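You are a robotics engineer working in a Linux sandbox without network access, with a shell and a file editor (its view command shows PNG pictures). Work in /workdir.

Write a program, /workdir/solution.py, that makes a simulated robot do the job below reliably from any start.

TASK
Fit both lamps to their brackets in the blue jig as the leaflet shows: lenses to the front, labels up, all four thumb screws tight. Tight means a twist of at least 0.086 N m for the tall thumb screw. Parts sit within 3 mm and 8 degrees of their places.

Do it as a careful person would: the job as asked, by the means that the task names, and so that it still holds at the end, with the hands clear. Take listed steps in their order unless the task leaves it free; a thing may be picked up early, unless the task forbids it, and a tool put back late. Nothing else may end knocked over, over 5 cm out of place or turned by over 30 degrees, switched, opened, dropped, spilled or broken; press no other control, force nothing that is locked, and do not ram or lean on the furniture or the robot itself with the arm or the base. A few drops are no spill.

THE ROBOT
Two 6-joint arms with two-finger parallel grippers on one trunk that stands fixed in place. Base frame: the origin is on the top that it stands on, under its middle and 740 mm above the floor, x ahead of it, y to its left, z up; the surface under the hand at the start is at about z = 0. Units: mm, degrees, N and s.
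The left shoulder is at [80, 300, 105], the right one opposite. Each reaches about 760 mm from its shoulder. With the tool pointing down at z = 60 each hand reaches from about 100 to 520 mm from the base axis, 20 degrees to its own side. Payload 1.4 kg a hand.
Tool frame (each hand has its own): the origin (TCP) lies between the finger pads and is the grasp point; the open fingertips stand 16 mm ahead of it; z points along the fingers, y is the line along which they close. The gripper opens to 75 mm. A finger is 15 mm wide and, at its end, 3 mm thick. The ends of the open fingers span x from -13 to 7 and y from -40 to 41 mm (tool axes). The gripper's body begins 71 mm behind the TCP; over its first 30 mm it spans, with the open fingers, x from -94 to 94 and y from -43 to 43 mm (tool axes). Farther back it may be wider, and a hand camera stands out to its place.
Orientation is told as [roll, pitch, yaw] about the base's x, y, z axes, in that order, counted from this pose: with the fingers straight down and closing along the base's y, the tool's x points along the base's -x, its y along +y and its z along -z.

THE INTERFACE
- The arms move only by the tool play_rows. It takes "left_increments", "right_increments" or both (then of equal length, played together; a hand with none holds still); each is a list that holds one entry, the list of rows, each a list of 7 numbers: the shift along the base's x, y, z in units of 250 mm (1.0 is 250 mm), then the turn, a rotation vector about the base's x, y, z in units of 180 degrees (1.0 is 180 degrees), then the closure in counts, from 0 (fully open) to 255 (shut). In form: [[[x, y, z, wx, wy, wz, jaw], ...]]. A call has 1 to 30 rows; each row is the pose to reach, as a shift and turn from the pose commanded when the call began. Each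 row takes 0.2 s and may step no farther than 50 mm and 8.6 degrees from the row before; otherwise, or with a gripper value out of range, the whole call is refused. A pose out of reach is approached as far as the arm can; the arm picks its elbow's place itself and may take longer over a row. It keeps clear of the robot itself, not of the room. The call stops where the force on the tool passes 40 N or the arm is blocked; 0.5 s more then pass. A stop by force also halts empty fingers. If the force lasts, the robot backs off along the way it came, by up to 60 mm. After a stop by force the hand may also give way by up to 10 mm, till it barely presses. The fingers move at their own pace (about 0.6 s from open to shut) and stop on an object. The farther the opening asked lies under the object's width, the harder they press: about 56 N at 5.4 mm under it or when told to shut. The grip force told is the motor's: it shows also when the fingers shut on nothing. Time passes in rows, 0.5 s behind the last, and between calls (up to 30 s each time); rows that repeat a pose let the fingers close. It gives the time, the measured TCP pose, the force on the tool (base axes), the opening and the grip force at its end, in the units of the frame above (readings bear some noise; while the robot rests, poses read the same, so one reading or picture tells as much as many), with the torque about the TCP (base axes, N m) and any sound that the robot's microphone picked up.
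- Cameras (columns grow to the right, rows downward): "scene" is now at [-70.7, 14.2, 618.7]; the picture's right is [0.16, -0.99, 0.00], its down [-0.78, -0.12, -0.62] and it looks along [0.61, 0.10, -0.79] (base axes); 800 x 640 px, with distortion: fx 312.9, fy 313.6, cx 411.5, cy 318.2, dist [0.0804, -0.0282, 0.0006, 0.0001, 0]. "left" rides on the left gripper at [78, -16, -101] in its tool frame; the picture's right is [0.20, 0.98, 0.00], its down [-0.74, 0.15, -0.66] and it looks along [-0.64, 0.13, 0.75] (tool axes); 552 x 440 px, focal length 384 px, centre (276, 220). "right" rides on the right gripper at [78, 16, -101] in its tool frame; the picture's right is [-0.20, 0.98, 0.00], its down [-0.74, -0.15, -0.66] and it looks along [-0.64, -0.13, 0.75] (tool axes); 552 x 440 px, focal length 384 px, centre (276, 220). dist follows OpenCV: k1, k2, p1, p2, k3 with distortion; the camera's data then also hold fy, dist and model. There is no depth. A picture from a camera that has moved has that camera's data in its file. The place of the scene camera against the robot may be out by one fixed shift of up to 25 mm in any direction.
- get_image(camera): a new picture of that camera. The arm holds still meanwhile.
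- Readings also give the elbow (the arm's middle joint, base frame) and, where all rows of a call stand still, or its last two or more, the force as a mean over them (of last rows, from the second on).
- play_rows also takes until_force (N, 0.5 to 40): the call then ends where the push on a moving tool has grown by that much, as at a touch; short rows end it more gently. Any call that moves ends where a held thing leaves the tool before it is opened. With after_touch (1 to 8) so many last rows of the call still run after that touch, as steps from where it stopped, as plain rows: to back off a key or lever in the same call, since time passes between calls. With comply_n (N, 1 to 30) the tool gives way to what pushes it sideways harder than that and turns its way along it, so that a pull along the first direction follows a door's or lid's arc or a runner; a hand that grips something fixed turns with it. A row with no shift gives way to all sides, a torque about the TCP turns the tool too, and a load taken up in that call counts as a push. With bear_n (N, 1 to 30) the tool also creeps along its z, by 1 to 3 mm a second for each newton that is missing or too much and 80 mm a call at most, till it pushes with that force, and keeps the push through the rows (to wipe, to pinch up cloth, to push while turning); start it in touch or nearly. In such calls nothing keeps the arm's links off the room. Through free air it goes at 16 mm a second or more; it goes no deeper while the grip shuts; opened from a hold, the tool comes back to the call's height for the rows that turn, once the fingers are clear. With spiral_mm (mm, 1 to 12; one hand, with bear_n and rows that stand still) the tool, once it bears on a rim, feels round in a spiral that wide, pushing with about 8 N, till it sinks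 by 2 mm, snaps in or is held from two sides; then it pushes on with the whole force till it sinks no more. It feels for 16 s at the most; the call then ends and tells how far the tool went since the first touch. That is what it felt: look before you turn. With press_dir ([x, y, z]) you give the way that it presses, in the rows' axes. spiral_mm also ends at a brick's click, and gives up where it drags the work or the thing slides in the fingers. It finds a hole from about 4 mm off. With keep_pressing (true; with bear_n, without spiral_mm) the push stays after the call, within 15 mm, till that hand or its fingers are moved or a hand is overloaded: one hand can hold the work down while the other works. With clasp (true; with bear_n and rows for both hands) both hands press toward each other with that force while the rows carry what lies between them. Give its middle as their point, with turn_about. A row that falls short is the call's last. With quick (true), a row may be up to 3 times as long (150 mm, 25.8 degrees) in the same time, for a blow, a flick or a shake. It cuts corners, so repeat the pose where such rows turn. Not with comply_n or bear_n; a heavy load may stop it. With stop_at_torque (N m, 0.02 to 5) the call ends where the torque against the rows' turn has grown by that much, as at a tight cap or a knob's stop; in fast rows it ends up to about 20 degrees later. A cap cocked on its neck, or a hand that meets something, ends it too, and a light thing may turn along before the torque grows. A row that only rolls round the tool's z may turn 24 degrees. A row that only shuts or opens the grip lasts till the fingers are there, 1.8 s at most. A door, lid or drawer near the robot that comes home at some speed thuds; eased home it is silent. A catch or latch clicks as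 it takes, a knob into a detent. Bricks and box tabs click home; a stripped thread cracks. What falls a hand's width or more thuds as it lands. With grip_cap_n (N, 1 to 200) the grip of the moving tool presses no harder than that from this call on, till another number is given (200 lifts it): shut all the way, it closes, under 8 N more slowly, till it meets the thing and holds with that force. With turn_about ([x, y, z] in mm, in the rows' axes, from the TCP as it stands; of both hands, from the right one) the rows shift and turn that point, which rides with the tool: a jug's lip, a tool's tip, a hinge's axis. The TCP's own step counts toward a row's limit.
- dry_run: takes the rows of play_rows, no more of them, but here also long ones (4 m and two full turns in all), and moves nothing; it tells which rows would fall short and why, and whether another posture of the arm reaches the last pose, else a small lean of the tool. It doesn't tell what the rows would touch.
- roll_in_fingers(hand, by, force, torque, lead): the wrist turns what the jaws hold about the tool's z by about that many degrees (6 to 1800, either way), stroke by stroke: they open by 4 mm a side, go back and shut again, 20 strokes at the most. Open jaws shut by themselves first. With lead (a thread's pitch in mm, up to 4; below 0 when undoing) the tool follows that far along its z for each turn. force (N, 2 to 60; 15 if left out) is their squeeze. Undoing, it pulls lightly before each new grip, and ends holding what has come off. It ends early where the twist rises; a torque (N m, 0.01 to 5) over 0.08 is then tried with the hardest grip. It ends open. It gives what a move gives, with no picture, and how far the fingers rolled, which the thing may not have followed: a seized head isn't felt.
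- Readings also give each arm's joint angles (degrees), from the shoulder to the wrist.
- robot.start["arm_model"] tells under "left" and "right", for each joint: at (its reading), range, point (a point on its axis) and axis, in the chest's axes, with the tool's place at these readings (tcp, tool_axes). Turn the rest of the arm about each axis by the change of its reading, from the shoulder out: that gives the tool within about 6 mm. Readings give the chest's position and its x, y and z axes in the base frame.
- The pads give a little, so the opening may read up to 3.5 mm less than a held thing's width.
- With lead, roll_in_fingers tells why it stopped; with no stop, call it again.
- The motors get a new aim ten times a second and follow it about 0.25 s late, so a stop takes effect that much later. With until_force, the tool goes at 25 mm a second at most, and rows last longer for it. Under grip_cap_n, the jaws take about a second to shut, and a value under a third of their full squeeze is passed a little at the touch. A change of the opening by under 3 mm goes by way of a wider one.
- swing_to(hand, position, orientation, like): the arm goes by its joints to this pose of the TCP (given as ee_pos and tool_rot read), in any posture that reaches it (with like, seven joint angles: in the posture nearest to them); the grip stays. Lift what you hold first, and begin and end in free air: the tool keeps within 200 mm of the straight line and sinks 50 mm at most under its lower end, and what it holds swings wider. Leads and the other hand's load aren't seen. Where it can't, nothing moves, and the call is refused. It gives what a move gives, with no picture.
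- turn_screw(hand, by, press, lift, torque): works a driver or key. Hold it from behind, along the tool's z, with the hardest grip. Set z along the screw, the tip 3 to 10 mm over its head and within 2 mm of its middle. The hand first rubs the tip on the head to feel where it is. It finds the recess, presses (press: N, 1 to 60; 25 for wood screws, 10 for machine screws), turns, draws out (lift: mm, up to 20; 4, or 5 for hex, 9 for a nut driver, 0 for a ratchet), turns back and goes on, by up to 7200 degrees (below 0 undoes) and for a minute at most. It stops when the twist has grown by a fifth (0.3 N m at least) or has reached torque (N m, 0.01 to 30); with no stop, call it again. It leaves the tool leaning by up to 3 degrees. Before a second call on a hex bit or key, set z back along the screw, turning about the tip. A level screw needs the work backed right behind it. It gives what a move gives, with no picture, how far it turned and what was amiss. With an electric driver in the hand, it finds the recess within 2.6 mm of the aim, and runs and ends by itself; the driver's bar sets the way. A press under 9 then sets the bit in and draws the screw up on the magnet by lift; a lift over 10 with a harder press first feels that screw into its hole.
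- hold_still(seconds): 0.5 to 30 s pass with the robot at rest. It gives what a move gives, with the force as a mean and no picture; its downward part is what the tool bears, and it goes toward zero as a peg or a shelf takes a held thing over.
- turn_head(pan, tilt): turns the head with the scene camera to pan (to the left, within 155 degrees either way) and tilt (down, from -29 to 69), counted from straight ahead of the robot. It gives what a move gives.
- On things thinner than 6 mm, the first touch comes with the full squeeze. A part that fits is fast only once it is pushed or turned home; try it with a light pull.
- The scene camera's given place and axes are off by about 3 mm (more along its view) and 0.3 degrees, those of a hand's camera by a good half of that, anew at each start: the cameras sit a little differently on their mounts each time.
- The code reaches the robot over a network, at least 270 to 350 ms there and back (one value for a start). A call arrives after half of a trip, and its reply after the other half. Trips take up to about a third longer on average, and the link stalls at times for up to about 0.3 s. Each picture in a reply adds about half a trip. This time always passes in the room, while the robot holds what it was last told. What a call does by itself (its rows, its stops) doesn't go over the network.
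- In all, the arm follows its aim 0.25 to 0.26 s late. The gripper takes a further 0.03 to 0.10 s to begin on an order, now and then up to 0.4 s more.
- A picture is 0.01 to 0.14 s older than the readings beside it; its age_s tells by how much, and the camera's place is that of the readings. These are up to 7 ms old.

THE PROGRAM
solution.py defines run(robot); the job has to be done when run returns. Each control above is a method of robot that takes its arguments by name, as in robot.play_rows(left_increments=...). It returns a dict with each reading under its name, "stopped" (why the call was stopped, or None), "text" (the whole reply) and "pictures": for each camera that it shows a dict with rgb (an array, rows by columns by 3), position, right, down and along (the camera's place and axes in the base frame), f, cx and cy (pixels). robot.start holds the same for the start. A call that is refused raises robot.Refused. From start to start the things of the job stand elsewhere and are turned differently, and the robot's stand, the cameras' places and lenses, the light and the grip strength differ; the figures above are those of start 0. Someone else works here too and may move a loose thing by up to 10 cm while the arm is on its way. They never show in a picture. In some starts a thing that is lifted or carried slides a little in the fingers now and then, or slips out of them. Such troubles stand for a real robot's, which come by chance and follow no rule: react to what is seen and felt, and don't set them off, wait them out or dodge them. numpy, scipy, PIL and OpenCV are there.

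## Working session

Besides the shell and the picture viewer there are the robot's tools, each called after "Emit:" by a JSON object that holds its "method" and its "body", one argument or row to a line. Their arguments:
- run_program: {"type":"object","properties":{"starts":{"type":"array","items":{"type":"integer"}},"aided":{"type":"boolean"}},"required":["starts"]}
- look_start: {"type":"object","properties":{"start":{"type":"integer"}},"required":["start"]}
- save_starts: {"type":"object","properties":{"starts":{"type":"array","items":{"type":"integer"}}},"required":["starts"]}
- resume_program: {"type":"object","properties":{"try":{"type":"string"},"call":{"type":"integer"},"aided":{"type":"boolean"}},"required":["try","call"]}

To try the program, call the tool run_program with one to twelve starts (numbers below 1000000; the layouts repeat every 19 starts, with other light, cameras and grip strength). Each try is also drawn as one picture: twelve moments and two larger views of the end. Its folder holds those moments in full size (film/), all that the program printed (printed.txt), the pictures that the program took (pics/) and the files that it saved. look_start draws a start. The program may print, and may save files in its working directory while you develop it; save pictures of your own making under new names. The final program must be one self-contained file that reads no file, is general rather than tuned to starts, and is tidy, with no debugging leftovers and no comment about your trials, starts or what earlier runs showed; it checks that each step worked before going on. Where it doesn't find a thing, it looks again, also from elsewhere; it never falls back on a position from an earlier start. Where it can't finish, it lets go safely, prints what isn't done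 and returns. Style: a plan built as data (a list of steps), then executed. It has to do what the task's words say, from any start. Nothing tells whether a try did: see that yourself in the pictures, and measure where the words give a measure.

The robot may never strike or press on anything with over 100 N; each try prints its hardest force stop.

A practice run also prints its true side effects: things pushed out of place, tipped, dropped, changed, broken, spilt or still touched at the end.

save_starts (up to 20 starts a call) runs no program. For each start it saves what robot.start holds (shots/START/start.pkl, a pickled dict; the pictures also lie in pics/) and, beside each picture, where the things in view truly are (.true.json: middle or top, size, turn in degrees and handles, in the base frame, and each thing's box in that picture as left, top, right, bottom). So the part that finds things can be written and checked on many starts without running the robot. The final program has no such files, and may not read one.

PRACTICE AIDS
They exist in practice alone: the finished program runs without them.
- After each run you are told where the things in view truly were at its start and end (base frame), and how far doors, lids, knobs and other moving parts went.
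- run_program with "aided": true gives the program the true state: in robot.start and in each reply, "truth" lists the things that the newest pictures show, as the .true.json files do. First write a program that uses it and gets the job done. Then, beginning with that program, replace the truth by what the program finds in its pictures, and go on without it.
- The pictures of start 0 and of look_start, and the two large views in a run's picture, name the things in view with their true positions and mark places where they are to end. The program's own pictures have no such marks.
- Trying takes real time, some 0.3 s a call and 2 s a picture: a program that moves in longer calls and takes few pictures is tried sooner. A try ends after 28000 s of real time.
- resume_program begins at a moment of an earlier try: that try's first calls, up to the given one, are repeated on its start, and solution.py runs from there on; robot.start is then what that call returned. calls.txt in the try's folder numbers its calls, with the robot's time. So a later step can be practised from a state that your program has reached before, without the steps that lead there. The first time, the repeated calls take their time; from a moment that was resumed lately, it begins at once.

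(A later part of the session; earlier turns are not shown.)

View /tmp/a.png

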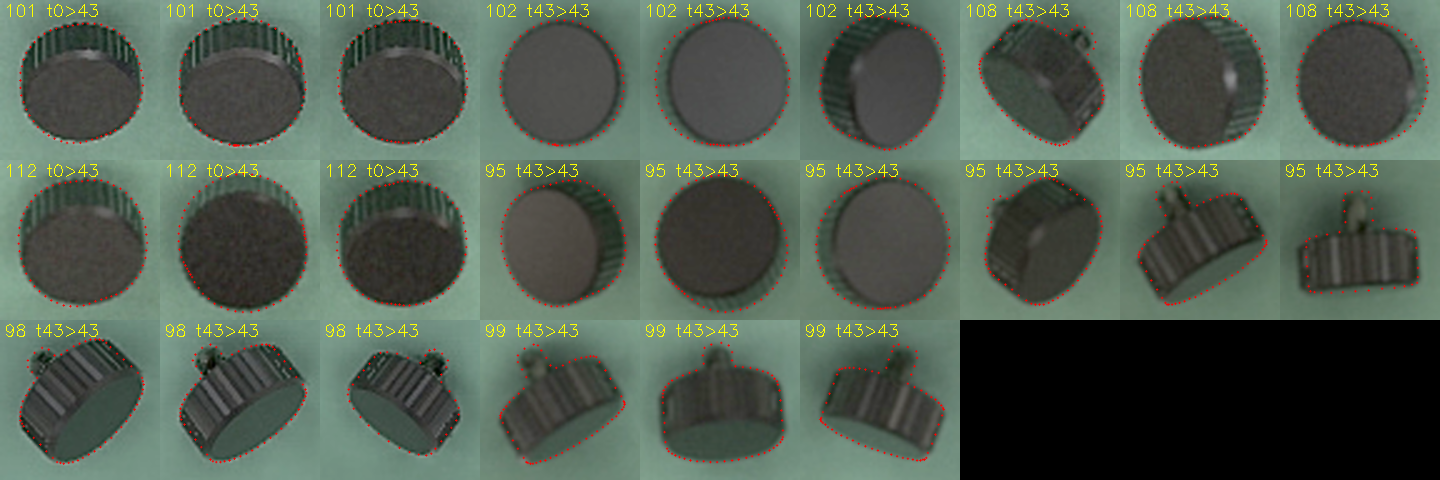

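```bash
cd /workdir; ls; ls src dev; wc -l src/*.py
```

```text
dev
pics
runs
shots
solution.py
src
start0
dev:
an2.py
ba1.py
ba10.py
ba2.py
ba3.py
ba4.py
ba5.py
ba6.py
ba7.py
ba8.py
ba9.py
base.py
drop.py
dv.py
e1.py
e2.py
e3.py
e4.py
ed.py
f1.py
f2.py
fake.py
full.py
half.py
hook.py
lib.py
mk.sh
mock.py
mont.py
mot.py
res.py
s_settle.py
s_take.py
s_twist.py
src_033
src_ctx4
src_ctx6
src_ctx7
src_ctx8
t1.py
t_58.py
t_85.py
t_clear.py
t_fore.py
t_pick.py
t_reach.py
t_rec.py
t_rec2.py
t_self.py
t_self2.py
t_self3.py
t_self4.py
t_st.py
vis.py
x1.py
x10.py
x11.py
x12.py
x13.py
x14.py
x15.py
x16.py
x2.py
x3.py
x4.py
x5.py
x6.py
x7.py
x8.py
x9.py
xc.py
zoom.py

src:
a_geom.py
b_vision.py
c_parts.py
d_arm.py
e_find.py
f_cell.py
g_survey.py
h_carry.py
i_screws.py
j_plan.py
   99 src/a_geom.py
  238 src/b_vision.py
   84 src/c_parts.py
  247 src/d_arm.py
   92 src/e_find.py
  182 src/f_cell.py
  229 src/g_survey.py
  191 src/h_carry.py
  304 src/i_screws.py
   60 src/j_plan.py
 1726 total
```

```bash
cd /workdir; cat src/a_*.py src/b_*.py
```

```text
"""Fit two lamps to their brackets in the blue jig and tighten the four thumb screws.

Units are mm, degrees and N. A pose is a 4 x 4 matrix. The hands' readings are off by degrees, so every grasp
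and every placing is aimed by fitting solid models of the parts to the hand cameras' pictures.
"""
from contextlib import suppress
from itertools import product

import cv2
import numpy as np
from scipy.optimize import least_squares
from scipy.spatial import ConvexHull
from scipy.spatial.transform import Rotation

# ---------------------------------------------------------------- poses

X, Y, Z = np.eye(3)
inv = np.linalg.inv
norm = np.linalg.norm
DOWN = np.diag([-1.0, 1.0, -1.0, 1.0])
SIDE = {"left": 1, "right": -1}


def unit(v):
    return v / np.maximum(norm(v, axis=-1, keepdims=True), 1e-12)


def shift(*v):
    pose = np.eye(4)
    pose[:3, 3] = np.ravel(v)
    return pose


def turn(axis, degrees=1.0):
    pose = np.eye(4)
    pose[:3, :3] = cv2.Rodrigues(np.radians(np.asarray(axis, float) * degrees))[0]
    return pose


def turn_of(pose):
    """The rotation vector of a pose, in degrees."""
    return Rotation.from_matrix(pose[:3, :3]).as_rotvec(degrees=True)


def apply(pose, points):
    return np.asarray(points, float) @ pose[:3, :3].T + pose[:3, 3]


def nudged(pose, step):
    """The pose shifted by step[:3] and turned about its own origin by step[3:], in the outer axes."""
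    out = turn(step[3:]) @ pose
    out[:3, 3] = pose[:3, 3] + step[:3]
    return out


def gap(pose, origin):
    """The step that nudges origin into pose."""
    return np.r_[pose[:3, 3] - origin[:3, 3], turn_of(pose @ inv(origin))]


def frame(position, x, y, z):
    u, _, vt = np.linalg.svd(np.column_stack([x, y, z]))
    pose = shift(position)
    pose[:3, :3] = u @ vt
    return pose


def tool_pose(position, angles):
    """A pose from a position and the robot's roll, pitch and yaw."""
    return shift(position) @ turn(Z, angles[2]) @ turn(Y, angles[1]) @ turn(X, angles[0]) @ DOWN


def turn_in_place(pose, axis, degrees):
    return nudged(pose, np.r_[0, 0, 0, axis * degrees])


def backed(pose, distance):
    return pose @ shift(-distance * Z)


def heading(pose):
    return np.degrees(np.arctan2(pose[1, 0], pose[0, 0]))


def distance_to_rod(points, a, b):
    along = np.clip((points - a) @ (b - a) / ((b - a) @ (b - a)), 0, 1)
    return norm(points - a - along[:, None] * (b - a), axis=1).min()


def clearance(points, boxes):
    """Each point's distance from the nearest of some boxes, given as (way into its frame, low corner, high corner)."""
    beyond = np.array([np.abs(apply(into, points) - (low + high) / 2) - (high - low) / 2 for into, low, high in boxes])
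    return (norm(np.maximum(beyond, 0), axis=2) + np.minimum(beyond.max(2), 0)).min(0)


def lean(pose):
    return np.degrees(np.arccos(np.clip(pose[2, 2], -1, 1)))


# ---------------------------------------------------------------- fitting solid models to pictures

def box(x0, x1, y0, y1, z0, z1):
    return np.array([[x, y, z] for x in (x0, x1) for y in (y0, y1) for z in (z0, z1)], float)


def flat(outline, axis, at):
    return np.insert(np.array(outline, float), axis, at, 1)


def prism(outline, axis, low, high):
    return np.vstack([flat(outline, axis, low), flat(outline, axis, high)])


def circle(radius, corners=24):
    angle = np.arange(corners) * 2 * np.pi / corners
    return radius * np.column_stack([np.cos(angle), np.sin(angle)])


def oblong(a, b):
    return np.array([[a, b], [-a, b], [-a, -b], [a, -b]], float)


def rounded(a, b, radius):
    arc = circle(radius, 16)
    return np.vstack([np.roll(arc, -4 * k, 0)[:5] + corner for k, corner in enumerate(oblong(a - radius, b - radius))])


def dotted(solid, spacing):
    """Points about spacing apart all over the faces of a box."""
    low, high = solid.min(0), solid.max(0)
    axes = [np.linspace(a, b, int((b - a) / spacing) + 2) for a, b in zip(low, high)]
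    points = np.stack(np.meshgrid(*axes), -1).reshape(-1, 3)
    return points[((points == low) | (points == high)).any(1)]


def both_sides(*solids):
    return [solid * [1, side, 1] for side in (1, -1) for solid in solids]


class Shape:
    """Convex solids of one tone ("blue" or "dark"), and bright marks given as (outline, normal)."""

    def __init__(self, tone, solids, marks=()):
        self.tone, self.solids, self.marks, self.planes = tone, solids, marks, []
        self.corners = np.vstack(solids + [outline for outline, _ in marks])
        self.middle = (self.corners.min(0) + self.corners.max(0)) / 2
        edges, first = [], 0
        for solid in solids:
            hull = ConvexHull(solid)
            normals = hull.equations[:, :3]
            self.planes.append(np.unique(hull.equations.round(5), axis=0))
            for i, (triangle, neighbours) in enumerate(zip(hull.simplices, hull.neighbors)):
                for k, j in enumerate(neighbours):
                    if j > i and normals[i] @ normals[j] < 0.9999:
                        edges.append(np.r_[np.delete(triangle, k) + first, 0, normals[i], normals[j]])
            first += len(solid)
        for outline, normal in marks:
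            for i in range(len(outline)):
                inward = unit(outline.mean(0) - (outline[i] + outline[i - 1]) / 2)
                edges.append(np.r_[first + i, first + (i - 1) % len(outline), 1, normal, inward])
            first += len(outline)
        edges = np.array(edges)
        self.ends, self.is_mark = edges[:, :2].astype(int), edges[:, 2] > 0
        self.face_a, self.face_b = edges[:, 3:6], edges[:, 6:]

    def hides(self, eye, points):
        """Which points lie behind one of the solids, seen from the eye."""
        ways, hidden = unit(eye - points), np.zeros(len(points), bool)
        for planes in self.planes:
            rate = ways @ planes[:, :3].T
            cut = -(points @ planes[:, :3].T + planes[:, 3] + 0.05) / np.where(np.abs(rate) < 1e-9, 1e-9, rate)
            enter = np.maximum(np.where(rate < 0, cut, -1e9).max(1), 0)
            leave = np.minimum(np.where(rate >= 0, cut, 1e9).min(1), norm(eye - points, axis=1))
            hidden |= leave - enter > 0.4
        return hidden

    def edge_points(self, eye, spacing):
        """Visible points on edges: edge numbers, places along them, and which of them lie on a solid's rim."""
        a, b = self.corners[self.ends.T]
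        front_a, front_b = ((eye - a) * self.face_a).sum(1) > 0, ((eye - a) * self.face_b).sum(1) > 0
        rim = (front_a != front_b) & ~self.is_mark
        crease = front_a & ((self.face_a * self.face_b).sum(1) < 0.85) & (self.tone == "blue")
        facing = (unit(eye - a) * self.face_a).sum(1) > 0.3
        chosen = np.flatnonzero(np.where(self.is_mark, facing, rim | crease))
        counts = np.maximum(1, np.round(norm(b - a, axis=1)[chosen] / spacing)).astype(int)
        edge = np.repeat(chosen, counts)
        along = np.concatenate([(np.arange(n) + 0.5) / n for n in counts])[:, None]
        seen = self.is_mark[edge] | ~self.hides(eye, a[edge] + along * (b - a)[edge])
        return edge[seen], along[seen], rim[edge[seen]]


class View:
    """A picture as a pinhole camera would take it, with the camera's reported pose."""

    def __init__(self, picture):
        self.rgb = picture["rgb"]
        self.pose = frame(picture["position"], picture["right"], picture["down"], picture["along"])
        self.focal = np.array([picture["f"], picture.get("fy", picture["f"])], float)
        self.centre = np.array([picture["cx"], picture["cy"]], float)
        if picture.get("dist") is not None:
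            matrix = np.array([[self.focal[0], 0, self.centre[0]], [0, self.focal[1], self.centre[1]], [0, 0, 1]])
            self.rgb = cv2.undistort(self.rgb, matrix, np.array(picture["dist"], float))
        self.smooth = cv2.GaussianBlur(self.rgb.astype(np.float32), (0, 0), 0.8)
        red, green, blue = np.moveaxis(self.smooth, 2, 0)
        self.blueness = (blue - (red + green) / 2) / (red + green + blue + 30)
        self.brightness = np.log(self.smooth.mean(2) + 25)
        self.blocked = np.zeros(self.rgb.shape[:2], bool)

    def pixels(self, points):
        return points[..., :2] / np.maximum(points[..., 2:], 1.0) * self.focal + self.centre

    def rays(self, pixels):
        pixels = np.asarray(pixels, float)
        return unit(np.concatenate([(pixels - self.centre) / self.focal, np.ones(pixels.shape[:-1] + (1,))], -1))

    def cover(self, solids, pose, grow=0):
        """The pixels covered by solids at this pose in the camera's frame."""
        mask = np.zeros(self.rgb.shape[:2], np.uint8)
        for solid in solids:
            points = apply(pose, solid)
            points = points[points[:, 2] > 10]
            if len(points) > 2:
                outline = cv2.convexHull((np.clip(self.pixels(points), -3000, 3000) * 8).astype(np.int32))
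                cv2.fillConvexPoly(mask, outline, 1, shift=3)
        return (cv2.dilate(mask, np.ones((2 * grow + 1,) * 2, np.uint8)) if grow else mask) > 0


def sample(image, pixels):
    pixels = pixels.astype(np.float32)
    return cv2.remap(image, pixels[..., 0], pixels[..., 1], cv2.INTER_LINEAR, borderMode=cv2.BORDER_REPLICATE)


class Edges:
    """A shape's edges as they should appear at a pose, and the picture's edges found across each of them."""

    def __init__(self, view, shape, pose, reach, others=()):
        eye = inv(pose)[:3, 3]
        edge, along, rim = shape.edge_points(eye, min(max(norm(eye), 100), 400) / 100)
        a, b = shape.corners[shape.ends[edge].T]
        points, mark = a + along * (b - a), shape.is_mark[edge]
        across = unit(np.cross(b - a, eye - points))
        bright_side = shape.face_b[edge] + shape.face_a[edge] * ~mark[:, None]
        across *= np.sign((across * bright_side).sum(1, keepdims=True))
        pixels = view.pixels(apply(pose, points))
        tangent = unit(view.pixels(apply(pose, points + 0.01 * unit(b - a))) - pixels)
        normal = tangent[:, ::-1] * [1, -1]
        normal *= np.sign(((view.pixels(apply(pose, points + 0.01 * across)) - pixels) * normal).sum(1, keepdims=True))
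        size = np.array(view.rgb.shape[1::-1])
        inside = (apply(pose, points)[:, 2] > 10) & (pixels > 3).all(1) & (pixels < size - 4).all(1)
        at, beside = (np.clip(p, 0, size - 1).round().astype(int) for p in (pixels, pixels + 2.5 * normal))
        outline = rim & ~view.cover(shape.solids, pose)[beside[:, 1], beside[:, 0]]
        use = inside & ~view.blocked[at[:, 1], at[:, 0]] & (outline | mark | (shape.tone == "blue"))
        for other, where in others:
            to_other = inv(where) @ pose
            use[use] = ~other.hides(apply(to_other, eye), apply(to_other, points[use] + across[use]))
            if other.tone == "dark" == shape.tone:
                use &= mark | ~view.cover(other.solids, where)[beside[:, 1], beside[:, 0]]
        self.view, self.edge, self.along = view, edge[use], along[use]
        self.points, self.pixels, self.normal = points[use], pixels[use], normal[use]
        self.signed = (outline | mark)[use]
        if use.any():
            self._search(shape.tone, reach)

    def _search(self, tone, reach):
        steps = np.arange(-np.ceil(reach) - 2, np.ceil(reach) + 2.1, 0.5)
        line = self.pixels[:, None] + self.normal[:, None] * steps[:, None]
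        colour, level = sample(self.view.smooth, line), sample(self.view.brightness, line)
        slope = norm(colour[:, 2:] - colour[:, :-2], axis=2)
        before, here, after = slope[:, 1:-3], slope[:, 2:-2], slope[:, 3:-1]
        peak = (here >= before) & (here > after)
        self.offsets = steps[3:-3] + 0.25 * peak * (before - after) / np.minimum(before - 2 * here + after, -1e-6)
        if tone == "blue":
            blue = sample(self.view.blueness, line)
            contrast = (blue[:, :-6] - blue[:, 6:]) / 0.12
            contrast = np.where(self.signed[:, None], contrast, here / 12 * (blue[:, 3:-3] > 0.12))
        else:
            contrast = (level[:, 6:] - level[:, :-6]) / 0.25
        self.strength = peak * np.clip(contrast, 0, 1) ** 2

    def match(self, pose, width):
        """Each point's distance from its edge in pixels, its weight, and the distance's slopes by a nudge."""
        points = apply(pose, self.points)
        moved = ((self.view.pixels(points) - self.pixels) * self.normal).sum(1)
        errors = moved[:, None] - self.offsets
        belief = self.strength * np.exp(-0.5 * (errors / width) ** 2)
        total = belief.sum(1)
        rate = self.normal * self.view.focal / points[:, 2:]
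        rate = np.column_stack([rate, -(rate * points[:, :2]).sum(1) / points[:, 2]])
        slopes = np.column_stack([rate, np.radians(np.cross(points - pose[:3, 3], rate))])
        return (belief * errors).sum(1) / (total + 1e-9), total / (total + 0.15), slopes


class Fit:
    """A shape's pose in the camera's frame, drawn from a guess onto the picture's edges.

    doubt is the guess's covariance; reach is how many pixels it may be off; others are (shape, pose) in the way.
    """

    def __init__(self, view, shape, guess, doubt, reach=8.0, others=()):
        self.pose, self.support, self.share, self.merit, self.information = guess, 0.0, 0.0, 0.0, np.zeros((6, 6))
        prior, width = inv(doubt), reach / 1.5
        for last in [False] * int(np.ceil(np.log(width / 0.8) / np.log(1.5)) + 1) + [True]:
            edges = Edges(view, shape, self.pose, 2.5 * width + 1, others)
            if len(edges.points) < 10:
                return
            for _ in range(5):
                errors, weights, slopes = edges.match(self.pose, width)
                trust = weights / (4 * width ** 2)
                self.information = slopes.T @ (slopes * trust[:, None])
                pull = slopes.T @ (errors * trust) + prior @ gap(self.pose, guess)
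                self.pose = nudged(self.pose, -np.linalg.solve(self.information + prior, pull))
            if last:
                self.support = weights[edges.signed].sum() / 0.87
                self.share = self.support / max(edges.signed.sum(), 1)
                self.merit = (weights * np.exp(-0.5 * (errors / 0.6) ** 2) - 0.4)[edges.signed].sum()
            width = max(width / 1.5, 0.8)


def spread(mm, degrees, axes=np.eye(4)):
    """The covariance of a pose from its likely shifts and turns along the given axes."""
    both = np.kron(np.eye(2), axes[:3, :3])
    return both @ np.diag(np.r_[np.ones(3) * mm, np.ones(3) * degrees] ** 2) @ both.T


def slide(view, shape, pose, likeness, reach):
    """Swing a pose about the camera till the shape covers what looks most like it."""
    mask = view.cover(shape.solids, pose)[::2, ::2]
    if not mask.any():
        return pose
    r = int(reach) // 2
    score = cv2.copyMakeBorder((likeness * ~view.blocked)[::2, ::2].astype(np.float32), r, r, r, r, cv2.BORDER_CONSTANT)
    score = cv2.matchTemplate(score, mask.astype(np.float32), cv2.TM_CCORR)
    move = (np.array(np.unravel_index(score.argmax(), score.shape))[::-1] - r) * 2
    middle = np.argwhere(mask).mean(0)[::-1] * 2
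    return turn(np.degrees(np.cross(view.rays(middle), view.rays(middle + move)))) @ pose
```

```bash
cd /workdir; cat src/c_*.py src/d_*.py
```

```text
# ---------------------------------------------------------------- the parts

NEST_TOP, NEST_PITCH, AXIS_HEIGHT = 62.0, 135.7, 46.0
EAR_FACE, EAR_THICKNESS = 38.0, 1.5
LAMP_WIDTH, LAMP_DEPTH, LAMP_HALF_HEIGHT = 71.0, 50.0, 33.3
HEAD_RADIUS, HEAD_LENGTH, SHANK_LENGTH = 10.1, 9.0, 8.0
HOLDER_TOP = 16.0


def nest_solids():
    """Origin: the middle of the bracket's pocket, with x away from the lens."""
    walls = ([(-27.9, 0), (-27.9, 21.6), (-24.2, 21.6), (-21.2, 14.3), (-21.2, 0)],
             [(-21.2, 0), (-21.2, 12.3), (-19.5, 12.3), (-14.8, 5.2), (-14.8, 0)],
             [(27.3, 0), (27.3, 15.9), (16.3, 14.6), (15.2, 10.2), (15.2, 0)])
    stop = prism([(44.8, 0), (44.8, 8.2), (41.3, 8.2), (38.5, 4.1), (38.5, 0)], 0, -11.9, 11.9)
    post = prism([(27.3, 0), (33.6, 0), (33.6, 29), (27.3, 24.9)], 1, 14, 21.9)
    plate = box(-27.9, 33.6, -44.8, 44.8, -9, 0)
    return [plate] + [prism(wall, 1, -21.9, 21.9) for wall in walls] + both_sides(stop, post)


def bracket_shape():
    """Origin: the middle of its underside, with y along the screws."""
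    widths = [(14.5, 0), (14.5, 17.6), (10, 26), (7.6, 34.3), (7.6, AXIS_HEIGHT)]
    ear = [[(a, z), (-a, z), (-b, top), (b, top)] for (a, z), (b, top) in zip(widths, widths[1:])]
    ear = [prism(o, 1, EAR_FACE - EAR_THICKNESS, EAR_FACE) for o in ear + [circle(10.4) + [0, AXIS_HEIGHT]]]
    return Shape("dark", [box(-14.5, 14.5, -EAR_FACE, EAR_FACE, 0, EAR_THICKNESS)] + both_sides(*ear))


def lamp_shape():
    """Origin: midway between its threads, with x away from the lens and the label toward z."""
    sections = (-20.4, 33.4, 33.3, 11.7), (7, 33.4, 33.3, 11.7), (18.5, 32, 30.5, 11.7), (25.8, 27.7, 26.3, 8.4)
    body = np.vstack([flat(rounded(a, b, radius), 0, x) for x, a, b, radius in sections])
    boss = prism(np.vstack([circle(9, 12), circle(3.4, 6) + [0, 20.9]]), 1, -35, 35)
    lens = flat(rounded(25.7, 27.7, 4.3), 0, -20.4), -X
    label = flat(oblong(4.7, 13.1) - [0.35, 0], 2, LAMP_HALF_HEIGHT), Z
    threads = [(flat(circle(4, 12), 1, side * 35), side * Y) for side in (1, -1)]
    return Shape("dark", [body, boss], [lens, label] + threads)


def finger_solids(opening):
    sections = (16, -5.1, 5.5, 0, 2.7), (4.7, -15.2, 6.1, -0.15, 4.3), (-10.4, -28.6, 5.7, 0.55, 7.1), \
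        (-57, -65.2, 7.4, 2.6, 24.5)
    rings = [box(a, b, inner + opening / 2, outer + opening / 2, z, z)[::2] for z, a, b, inner, outer in sections]
    return both_sides(*[np.vstack(pair) for pair in zip(rings, rings[1:])])


def finger_points(opening):
    solids = finger_solids(opening)
    return np.vstack([solid[:4] + (solid[4:] - solid[:4]) * f for solid in solids for f in (0, 0.33, 0.67)])


def palm_solids(opening):
    return both_sides(box(-70, 12, opening / 2, opening / 2 + 30, -75, -56)) + [box(-90, 14, -50, 50, -90, -62)]


NEST = Shape("blue", nest_solids())
JIG = Shape("blue", nest_solids() + [solid + NEST_PITCH * X for solid in nest_solids()])
BRACKET, LAMP = bracket_shape(), lamp_shape()
# A screw's origin is the middle of its head; its shank points along -z.
SCREW = Shape("dark", [prism(circle(HEAD_RADIUS), 2, -HEAD_LENGTH / 2, HEAD_LENGTH / 2),
                       prism(circle(2.5, 8), 2, -HEAD_LENGTH / 2 - SHANK_LENGTH, -HEAD_LENGTH / 2)])
FINGER_POINTS = finger_points(75)
WEIGHTS = {BRACKET: 0.5, LAMP: 1.3, SCREW: 0.1}
OPENINGS = {BRACKET: 24.0, LAMP: 75.0, SCREW: 38.0}  # with which the fingers come around each part
WIDTHS = {BRACKET: (-1.0, 4.0), LAMP: (63.0, 73.5), SCREW: (16.0, 24.0)}  # between which they hold it


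def stance(height, roll=0.0, on_side=0.0):
    return shift(height * Z) @ turn(Y, roll) @ turn(X, on_side)


# The ways in which a part can rest on the table, the upright one first.
STANCES = {
    BRACKET: [stance(0), stance(14.5, 90)],
    LAMP: [stance(LAMP_HALF_HEIGHT, roll) for roll in (0, 73, 107, 12, 180)]
    + [stance(20.4, -90), stance(37, 19, 90), stance(37, 19, -90)],
    SCREW: [stance(SHANK_LENGTH + HEAD_LENGTH / 2), stance(10.2, 43), stance(HEAD_RADIUS, 90), stance(HEAD_LENGTH / 2, 180)],
}
# The first of these are fit for setting it down, if it is tilted by no more than so many degrees.
SLACKS = {BRACKET: (8, 8), LAMP: (0, 8, 8), SCREW: (0, 8, 8)}
# The turns that leave a part looking the same.
TWINS = {BRACKET: [np.eye(4), turn(Z, 180)], LAMP: [np.eye(4)], SCREW: [turn(Z, spin) for spin in range(0, 360, 15)]}


# ---------------------------------------------------------------- the arms

JOINTS = [0, 1, 3, 4, 5, 6]
FRICTION = np.array([0.37, 1.25, 1.0, 1.0, 1.0, 0.7])  # degrees by which a moving joint trails its command
SHAKES = np.array([(1,) + signs for signs in product((1, -1), repeat=5)]) * [0.55, 1.25, 1.1, 1.0, 0.9, 0.7]
SAG = np.array([0.0, 0.25, 0.15, 0.03, 0.07, 0.0])
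COMPLIANCE = np.array([0.72, 0.72, 0.72, 5.7, 5.7, 5.7]) / 1000  # degrees by which a joint gives way per N mm
CAMERA = np.array([77.7, -15.9, -100.9])  # the left camera's place in its tool frame; the right one mirrors it
PER_DEGREE = np.array([1, 1, 1, 2.5, 2.5, 2.5])  # weighs a degree against a millimetre
LEANING = np.array([1, 1, 1, 0.4, 0.4, 0.4])  # the same where the place matters more than the turn


class Trouble(Exception):
    """A step went wrong in a way that a fresh attempt may mend."""


class OutOfReach(Trouble):
    """No posture of the arm serves."""


class Chain:
    """The kinematics of one arm."""

    def __init__(self, start, hand):
        model, chest = start["arm_model"][hand], np.array(start["chest position"])
        self.at = np.array(model["at"])[JOINTS]
        self.low, self.high = np.array(model["range"])[JOINTS].T
        self.points, self.axes = np.array(model["point"])[JOINTS] + chest, unit(np.array(model["axis"])[JOINTS])
        self.tool = frame(model["tcp"] + chest, *model["tool_axes"])

    def unfold(self, joints):
        """The tool's pose, and each joint's point and axis."""
        pose, points, axes = np.eye(4), [], []
        for point, axis, angle in zip(self.points, self.axes, joints - self.at):
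            points.append(apply(pose, point))
            axes.append(pose[:3, :3] @ axis)
            link = turn(axis, angle)
            link[:3, 3] = point - link[:3, :3] @ point
            pose = pose @ link
        return pose @ self.tool, np.array(points), np.array(axes)

    def pose(self, joints):
        return self.unfold(joints)[0]

    def solve(self, goal, joints, margin=0.0, weights=PER_DEGREE):
        """The joints that come nearest to a pose, and by how much they miss it."""
        low, high = self.low + margin, self.high - margin
        joints = np.clip(joints, low, high)
        for _ in range(50):
            pose, points, axes = self.unfold(joints)
            miss = gap(goal, pose) * weights
            slopes = np.column_stack([np.radians(np.cross(axes, pose[:3, 3] - points)), axes]) * weights
            step = np.linalg.solve(slopes @ slopes.T + 0.02 * np.eye(6), slopes @ miss)
            slopes[((joints <= low) & (step < 0)) | ((joints >= high) & (step > 0))] = 0
            step = np.linalg.solve(slopes @ slopes.T + 0.02 * np.eye(6), slopes @ miss)
            if np.abs(step).max() < 0.005:
                break
            joints = np.clip(joints + step * min(1, 15 / np.abs(step).max()), low, high)
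        return joints, norm(miss)


class Arm:
    """One arm with its hand and camera. The told chain is the robot's own; the other has the joints' offsets in it."""

    def __init__(self, robot, hand, both):
        self.robot, self.hand, self.side, self.both = robot, hand, SIDE[hand], both
        self.told, self.chain = Chain(robot.start, hand), Chain(robot.start, hand)
        self.bias, self.width, self.load, self.nests, self.barred = -SAG, 75.0, None, {}, []
        self.base = self.chain.points[0, :2]
        self.heed(robot.start)
        self.aim = self.read_pose
        self.match_camera(View(robot.start["pictures"][hand]))
        self.mount = self.told_mount
        self.hull = np.vstack([dotted(box(-94, 14, -48, 48, -101, -66), 25), dotted(box(14, 60, -15, 15, -115, -85), 25),
                               apply(self.mount, dotted(box(-16, 16, -16, 16, -24, 2), 20))])

    def heed(self, reply):
        self.reply, self.opening = reply, reply[f"{self.hand}_opening"]
        self.read_pose = tool_pose(reply[f"{self.hand}_ee_pos"], reply[f"{self.hand}_tool_rot"])
        self.joints = self.told.solve(self.read_pose, np.array(reply[f"{self.hand}_joint angles"])[JOINTS])[0]

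    @property
    def pose(self):
        return self.chain.pose(self.joints)

    def correct(self, offsets):
        """Allow for joints that truly stand by so much beyond their readings."""
        told, chain = self.told, self.chain
        chain.at, chain.low, chain.high = told.at - offsets, told.low - offsets.clip(max=0), told.high - offsets.clip(min=0)

    def posture(self, goal, exact=True):
        """The joints for a pose. Where it is out of reach: None if exact, else joints that lean the hand."""
        toward = goal[:3, 3] - self.chain.points[0]
        base = np.degrees(np.arctan2(toward[1], toward[0])) * self.chain.axes[0, 2]
        joints, miss = self.chain.solve(goal, np.array([base, 25, 80, 60, 90, 0]), 5)
        if not exact:
            return self.chain.solve(goal, joints, 5, LEANING)[0]
        return joints if miss < 0.5 and self.elbow_room(joints) > 0 else None

    def elbow_room(self, joints):
        """How far the arm keeps from the places where it would meet the robot itself."""
        tool, pivots, _ = self.chain.unfold(joints)
        points, foot = apply(tool, np.vstack([self.hull, FINGER_POINTS])), pivots[0] * [1, 1, 0]
        column, far_foot = (-40 * X, -40 * X + 600 * Z), foot * [1, -1, 0]
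        rods = ((foot, foot + 95 * Z, 72), (pivots[1], pivots[2], 44), (*column, 80), (far_foot, far_foot + 200 * Z, 100))
        rooms = [distance_to_rod(points, a, b) - radius for a, b, radius in rods]
        rooms += [2 * np.abs(joints - barred).max() - 16 for barred in self.barred]
        return min(rooms + [distance_to_rod(pivots[3:], *column) - 112])

    def sync(self):
        """Make the robot's commanded pose known, by swinging to where the hand already is."""
        place, angles, joints = (list(self.reply[f"{self.hand}_{name}"]) for name in ("ee_pos", "tool_rot", "joint angles"))
        self.heed(self.robot.swing_to(hand=self.hand, position=place, orientation=angles, like=joints))
        self.aim = tool_pose(place, angles)

    def next_rows(self, goals):
        """Take from a list of (pose, opening) what one call can play, in rows short enough."""
        rows, last = [], self.aim
        while goals and len(rows) < 30 and norm(gap(last, self.aim)[3:]) < 150:
            step = gap(goals[0][0], last)
            parts = int(max(norm(step[:3]) / 48, norm(step[3:]) / 8.2)) + 1
            last = nudged(last, step / parts)
            rows.append((last, (goals[0] if parts > 1 else goals.pop(0))[1]))
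        return rows

    def play(self, path, widths=None):
        """Command joint angles and openings."""
        poses = [self.told.pose(np.clip(joints, self.told.low + 0.5, self.told.high - 0.5)) for joints in path]
        goals = list(zip(poses, widths or [self.width] * len(path)))
        while goals:
            rows = self.next_rows(goals)
            increments = [[*gap(pose, self.aim) / np.repeat([250, 180], 3), 255 * (1 - width / 75)] for pose, width in rows]
            reply = self.robot.play_rows(**{f"{self.hand}_increments": [np.array(increments).tolist()]})
            self.aim, self.width = rows[-1]
            for arm in self.both.values():
                arm.heed(reply)
                if reply["stopped"] or "now the measured" in reply["text"] or (arm is self and "out of reach" in reply["text"]):
                    arm.sync()
            if reply["stopped"]:
                raise Trouble(f"the {self.hand} hand was {reply['stopped']}")
            if "the robot's body" in reply["text"]:
                self.barred.append(self.told.solve(rows[-1][0], self.joints)[0])
                raise Trouble(f"the {self.hand} arm would meet the robot's body")

    def braced(self, joints, push=0 * Z):
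        """The command that holds these joint angles while the hand bears its load and pushes with a force."""
        pose, points, axes = self.chain.unfold(joints)
        force = push + (WEIGHTS[self.load.shape] if self.load else 0) * Z
        return joints + self.bias + COMPLIANCE * (np.cross(axes, apply(pose, 12 * Z) - points) @ force)

    def led(self, path, start=None):
        """Commands for a path, each joint ahead of it by what its friction takes."""
        rates = np.diff([self.joints if start is None else start] + list(path), axis=0)
        leads = FRICTION * np.tanh(rates / (0.04 * np.abs(rates).max(1, keepdims=True) + 0.02))
        return [self.braced(joints) + lead for joints, lead in zip(path, leads)]

    def shake(self, joints):
        """A swing of all joints, each by about its friction, that moves the fingertips least."""
        pose, points, axes = self.chain.unfold(joints)
        return SHAKES[norm(SHAKES @ np.cross(axes, apply(pose, 10 * Z) - points), axis=1).argmin()]

    def shaken(self, joints, push=0 * Z):
        """Commands that shake the joints through their friction, so that they come to rest at these angles."""
        sizes = np.r_[np.linspace(3.0, 1.4, 8) * (-1) ** np.arange(8), 0.1]
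        return list(self.braced(joints, push) + sizes[:, None] * self.shake(joints))

    def line(self, goals, pace):
        """Joint angles along straight lines through poses, at about pace mm a row."""
        joints, path, last = self.joints, [], self.pose
        for goal in goals:
            step = gap(goal, last)
            count = int(norm(step * [1, 1, 1, 5, 5, 5]) / pace) + 1
            for k in range(count):
                joints, _ = self.chain.solve(nudged(last, step * (k + 1) / count), joints, 3, LEANING)
                path.append(joints)
            last = goal

    def move(self, *goals, pace=15.0):
        commands = self.led(self.line(goals, pace))
        self.play(commands + commands[-1:])

    def settle(self, goal, tolerance=1.0, tries=3, pace=8.0):
        """Go to a pose in free air as exactly as the joints allow."""
        path = self.line([goal], pace)
        commands = self.led(path)[:-1] + [self.braced(path[-1])]
        for _ in range(tries):
            self.play(commands + self.shaken(path[-1]))
            miss = norm(gap(goal, self.pose)[:3])
            if miss > 14:
                raise Trouble(f"the {self.hand} hand did not get to where it was sent")
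            self.bias, commands = np.clip(self.bias + 0.4 * (path[-1] - self.joints), -SAG - 0.8, 0.8 - SAG), []
            if miss < tolerance:
                break

    def ease(self, *goals, pace=2.5, push=0 * Z):
        """Go slowly through poses with the joints kept loose by a tremor, so that the hand yields to what it meets.

        At the last pose the hand builds up a push, given as a force.
        """
        path = list(self.line(goals, pace))
        path += path[-1:] * (len(path) % 2)
        shares = [0.0] * len(path) + ([0.25, 0.5, 0.75, 1.0] if push.any() else []) + [1.0] * 5
        path += path[-1:] * (len(shares) - len(path))
        sizes = np.r_[np.full(len(path) - 5, 2.6), 2.6, 2.2, 1.8, 1.4, 0] * (-1) ** np.arange(len(path))
        shake = self.shake(path[-1])
        self.play([self.braced(joints, share * push) + size * shake for joints, share, size in zip(path, shares, sizes)])

    def feel_down(self, goal, tip):
        """Lower the hand till a point of it rests on something near a pose; tells the pose at which it does."""
        self.ease(shift(-5 * Z) @ goal, pace=2.5)
        return shift((apply(self.pose, tip) - apply(goal, tip))[2] * Z) @ goal

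    @property
    def command(self):
        return self.told.solve(self.aim, self.joints)[0]

    def open_to(self, width):
        self.play([self.command], [width])

    def match_camera(self, view):
        """Note how a picture's pose follows from the tool's: by the mount, and by a shift in the base frame."""
        self.told_mount = inv(self.read_pose) @ view.pose
        self.told_mount[:3, 3] = CAMERA * [1, self.side, 1]
        self.told_shift = (view.pose - self.read_pose @ self.told_mount)[:3, 3]

    def look(self):
        view = View(self.robot.get_image(camera=self.hand)["pictures"][self.hand])
        self.read_pose = shift(-self.told_shift) @ view.pose @ inv(self.told_mount)
        self.joints = self.told.solve(self.read_pose, self.joints)[0]
        view.pose = self.pose @ self.mount
        view.blocked = view.cover(finger_solids(self.opening) + palm_solids(self.opening), inv(self.mount), 4)
        return view

    def find_mount(self):
        """Find how the camera truly sits on the hand, from the outline of the open fingers."""
        self.heed(self.robot.hold_still(seconds=1.0))
        view = View(self.robot.get_image(camera=self.hand)["pictures"][self.hand])
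        self.match_camera(view)
        view.blocked[345:] = True
        fingers = Shape("dark", finger_solids(self.opening))
        guesses = [shift(step) @ inv(self.told_mount) for step in (0 * X, 3 * X, -3 * X, 3 * Y, -3 * Y)]
        fit = max((Fit(view, fingers, guess, spread(2.5, 0.2), 14) for guess in guesses), key=lambda f: f.support)
        self.mount = inv(fit.pose)
        return fit.share
```

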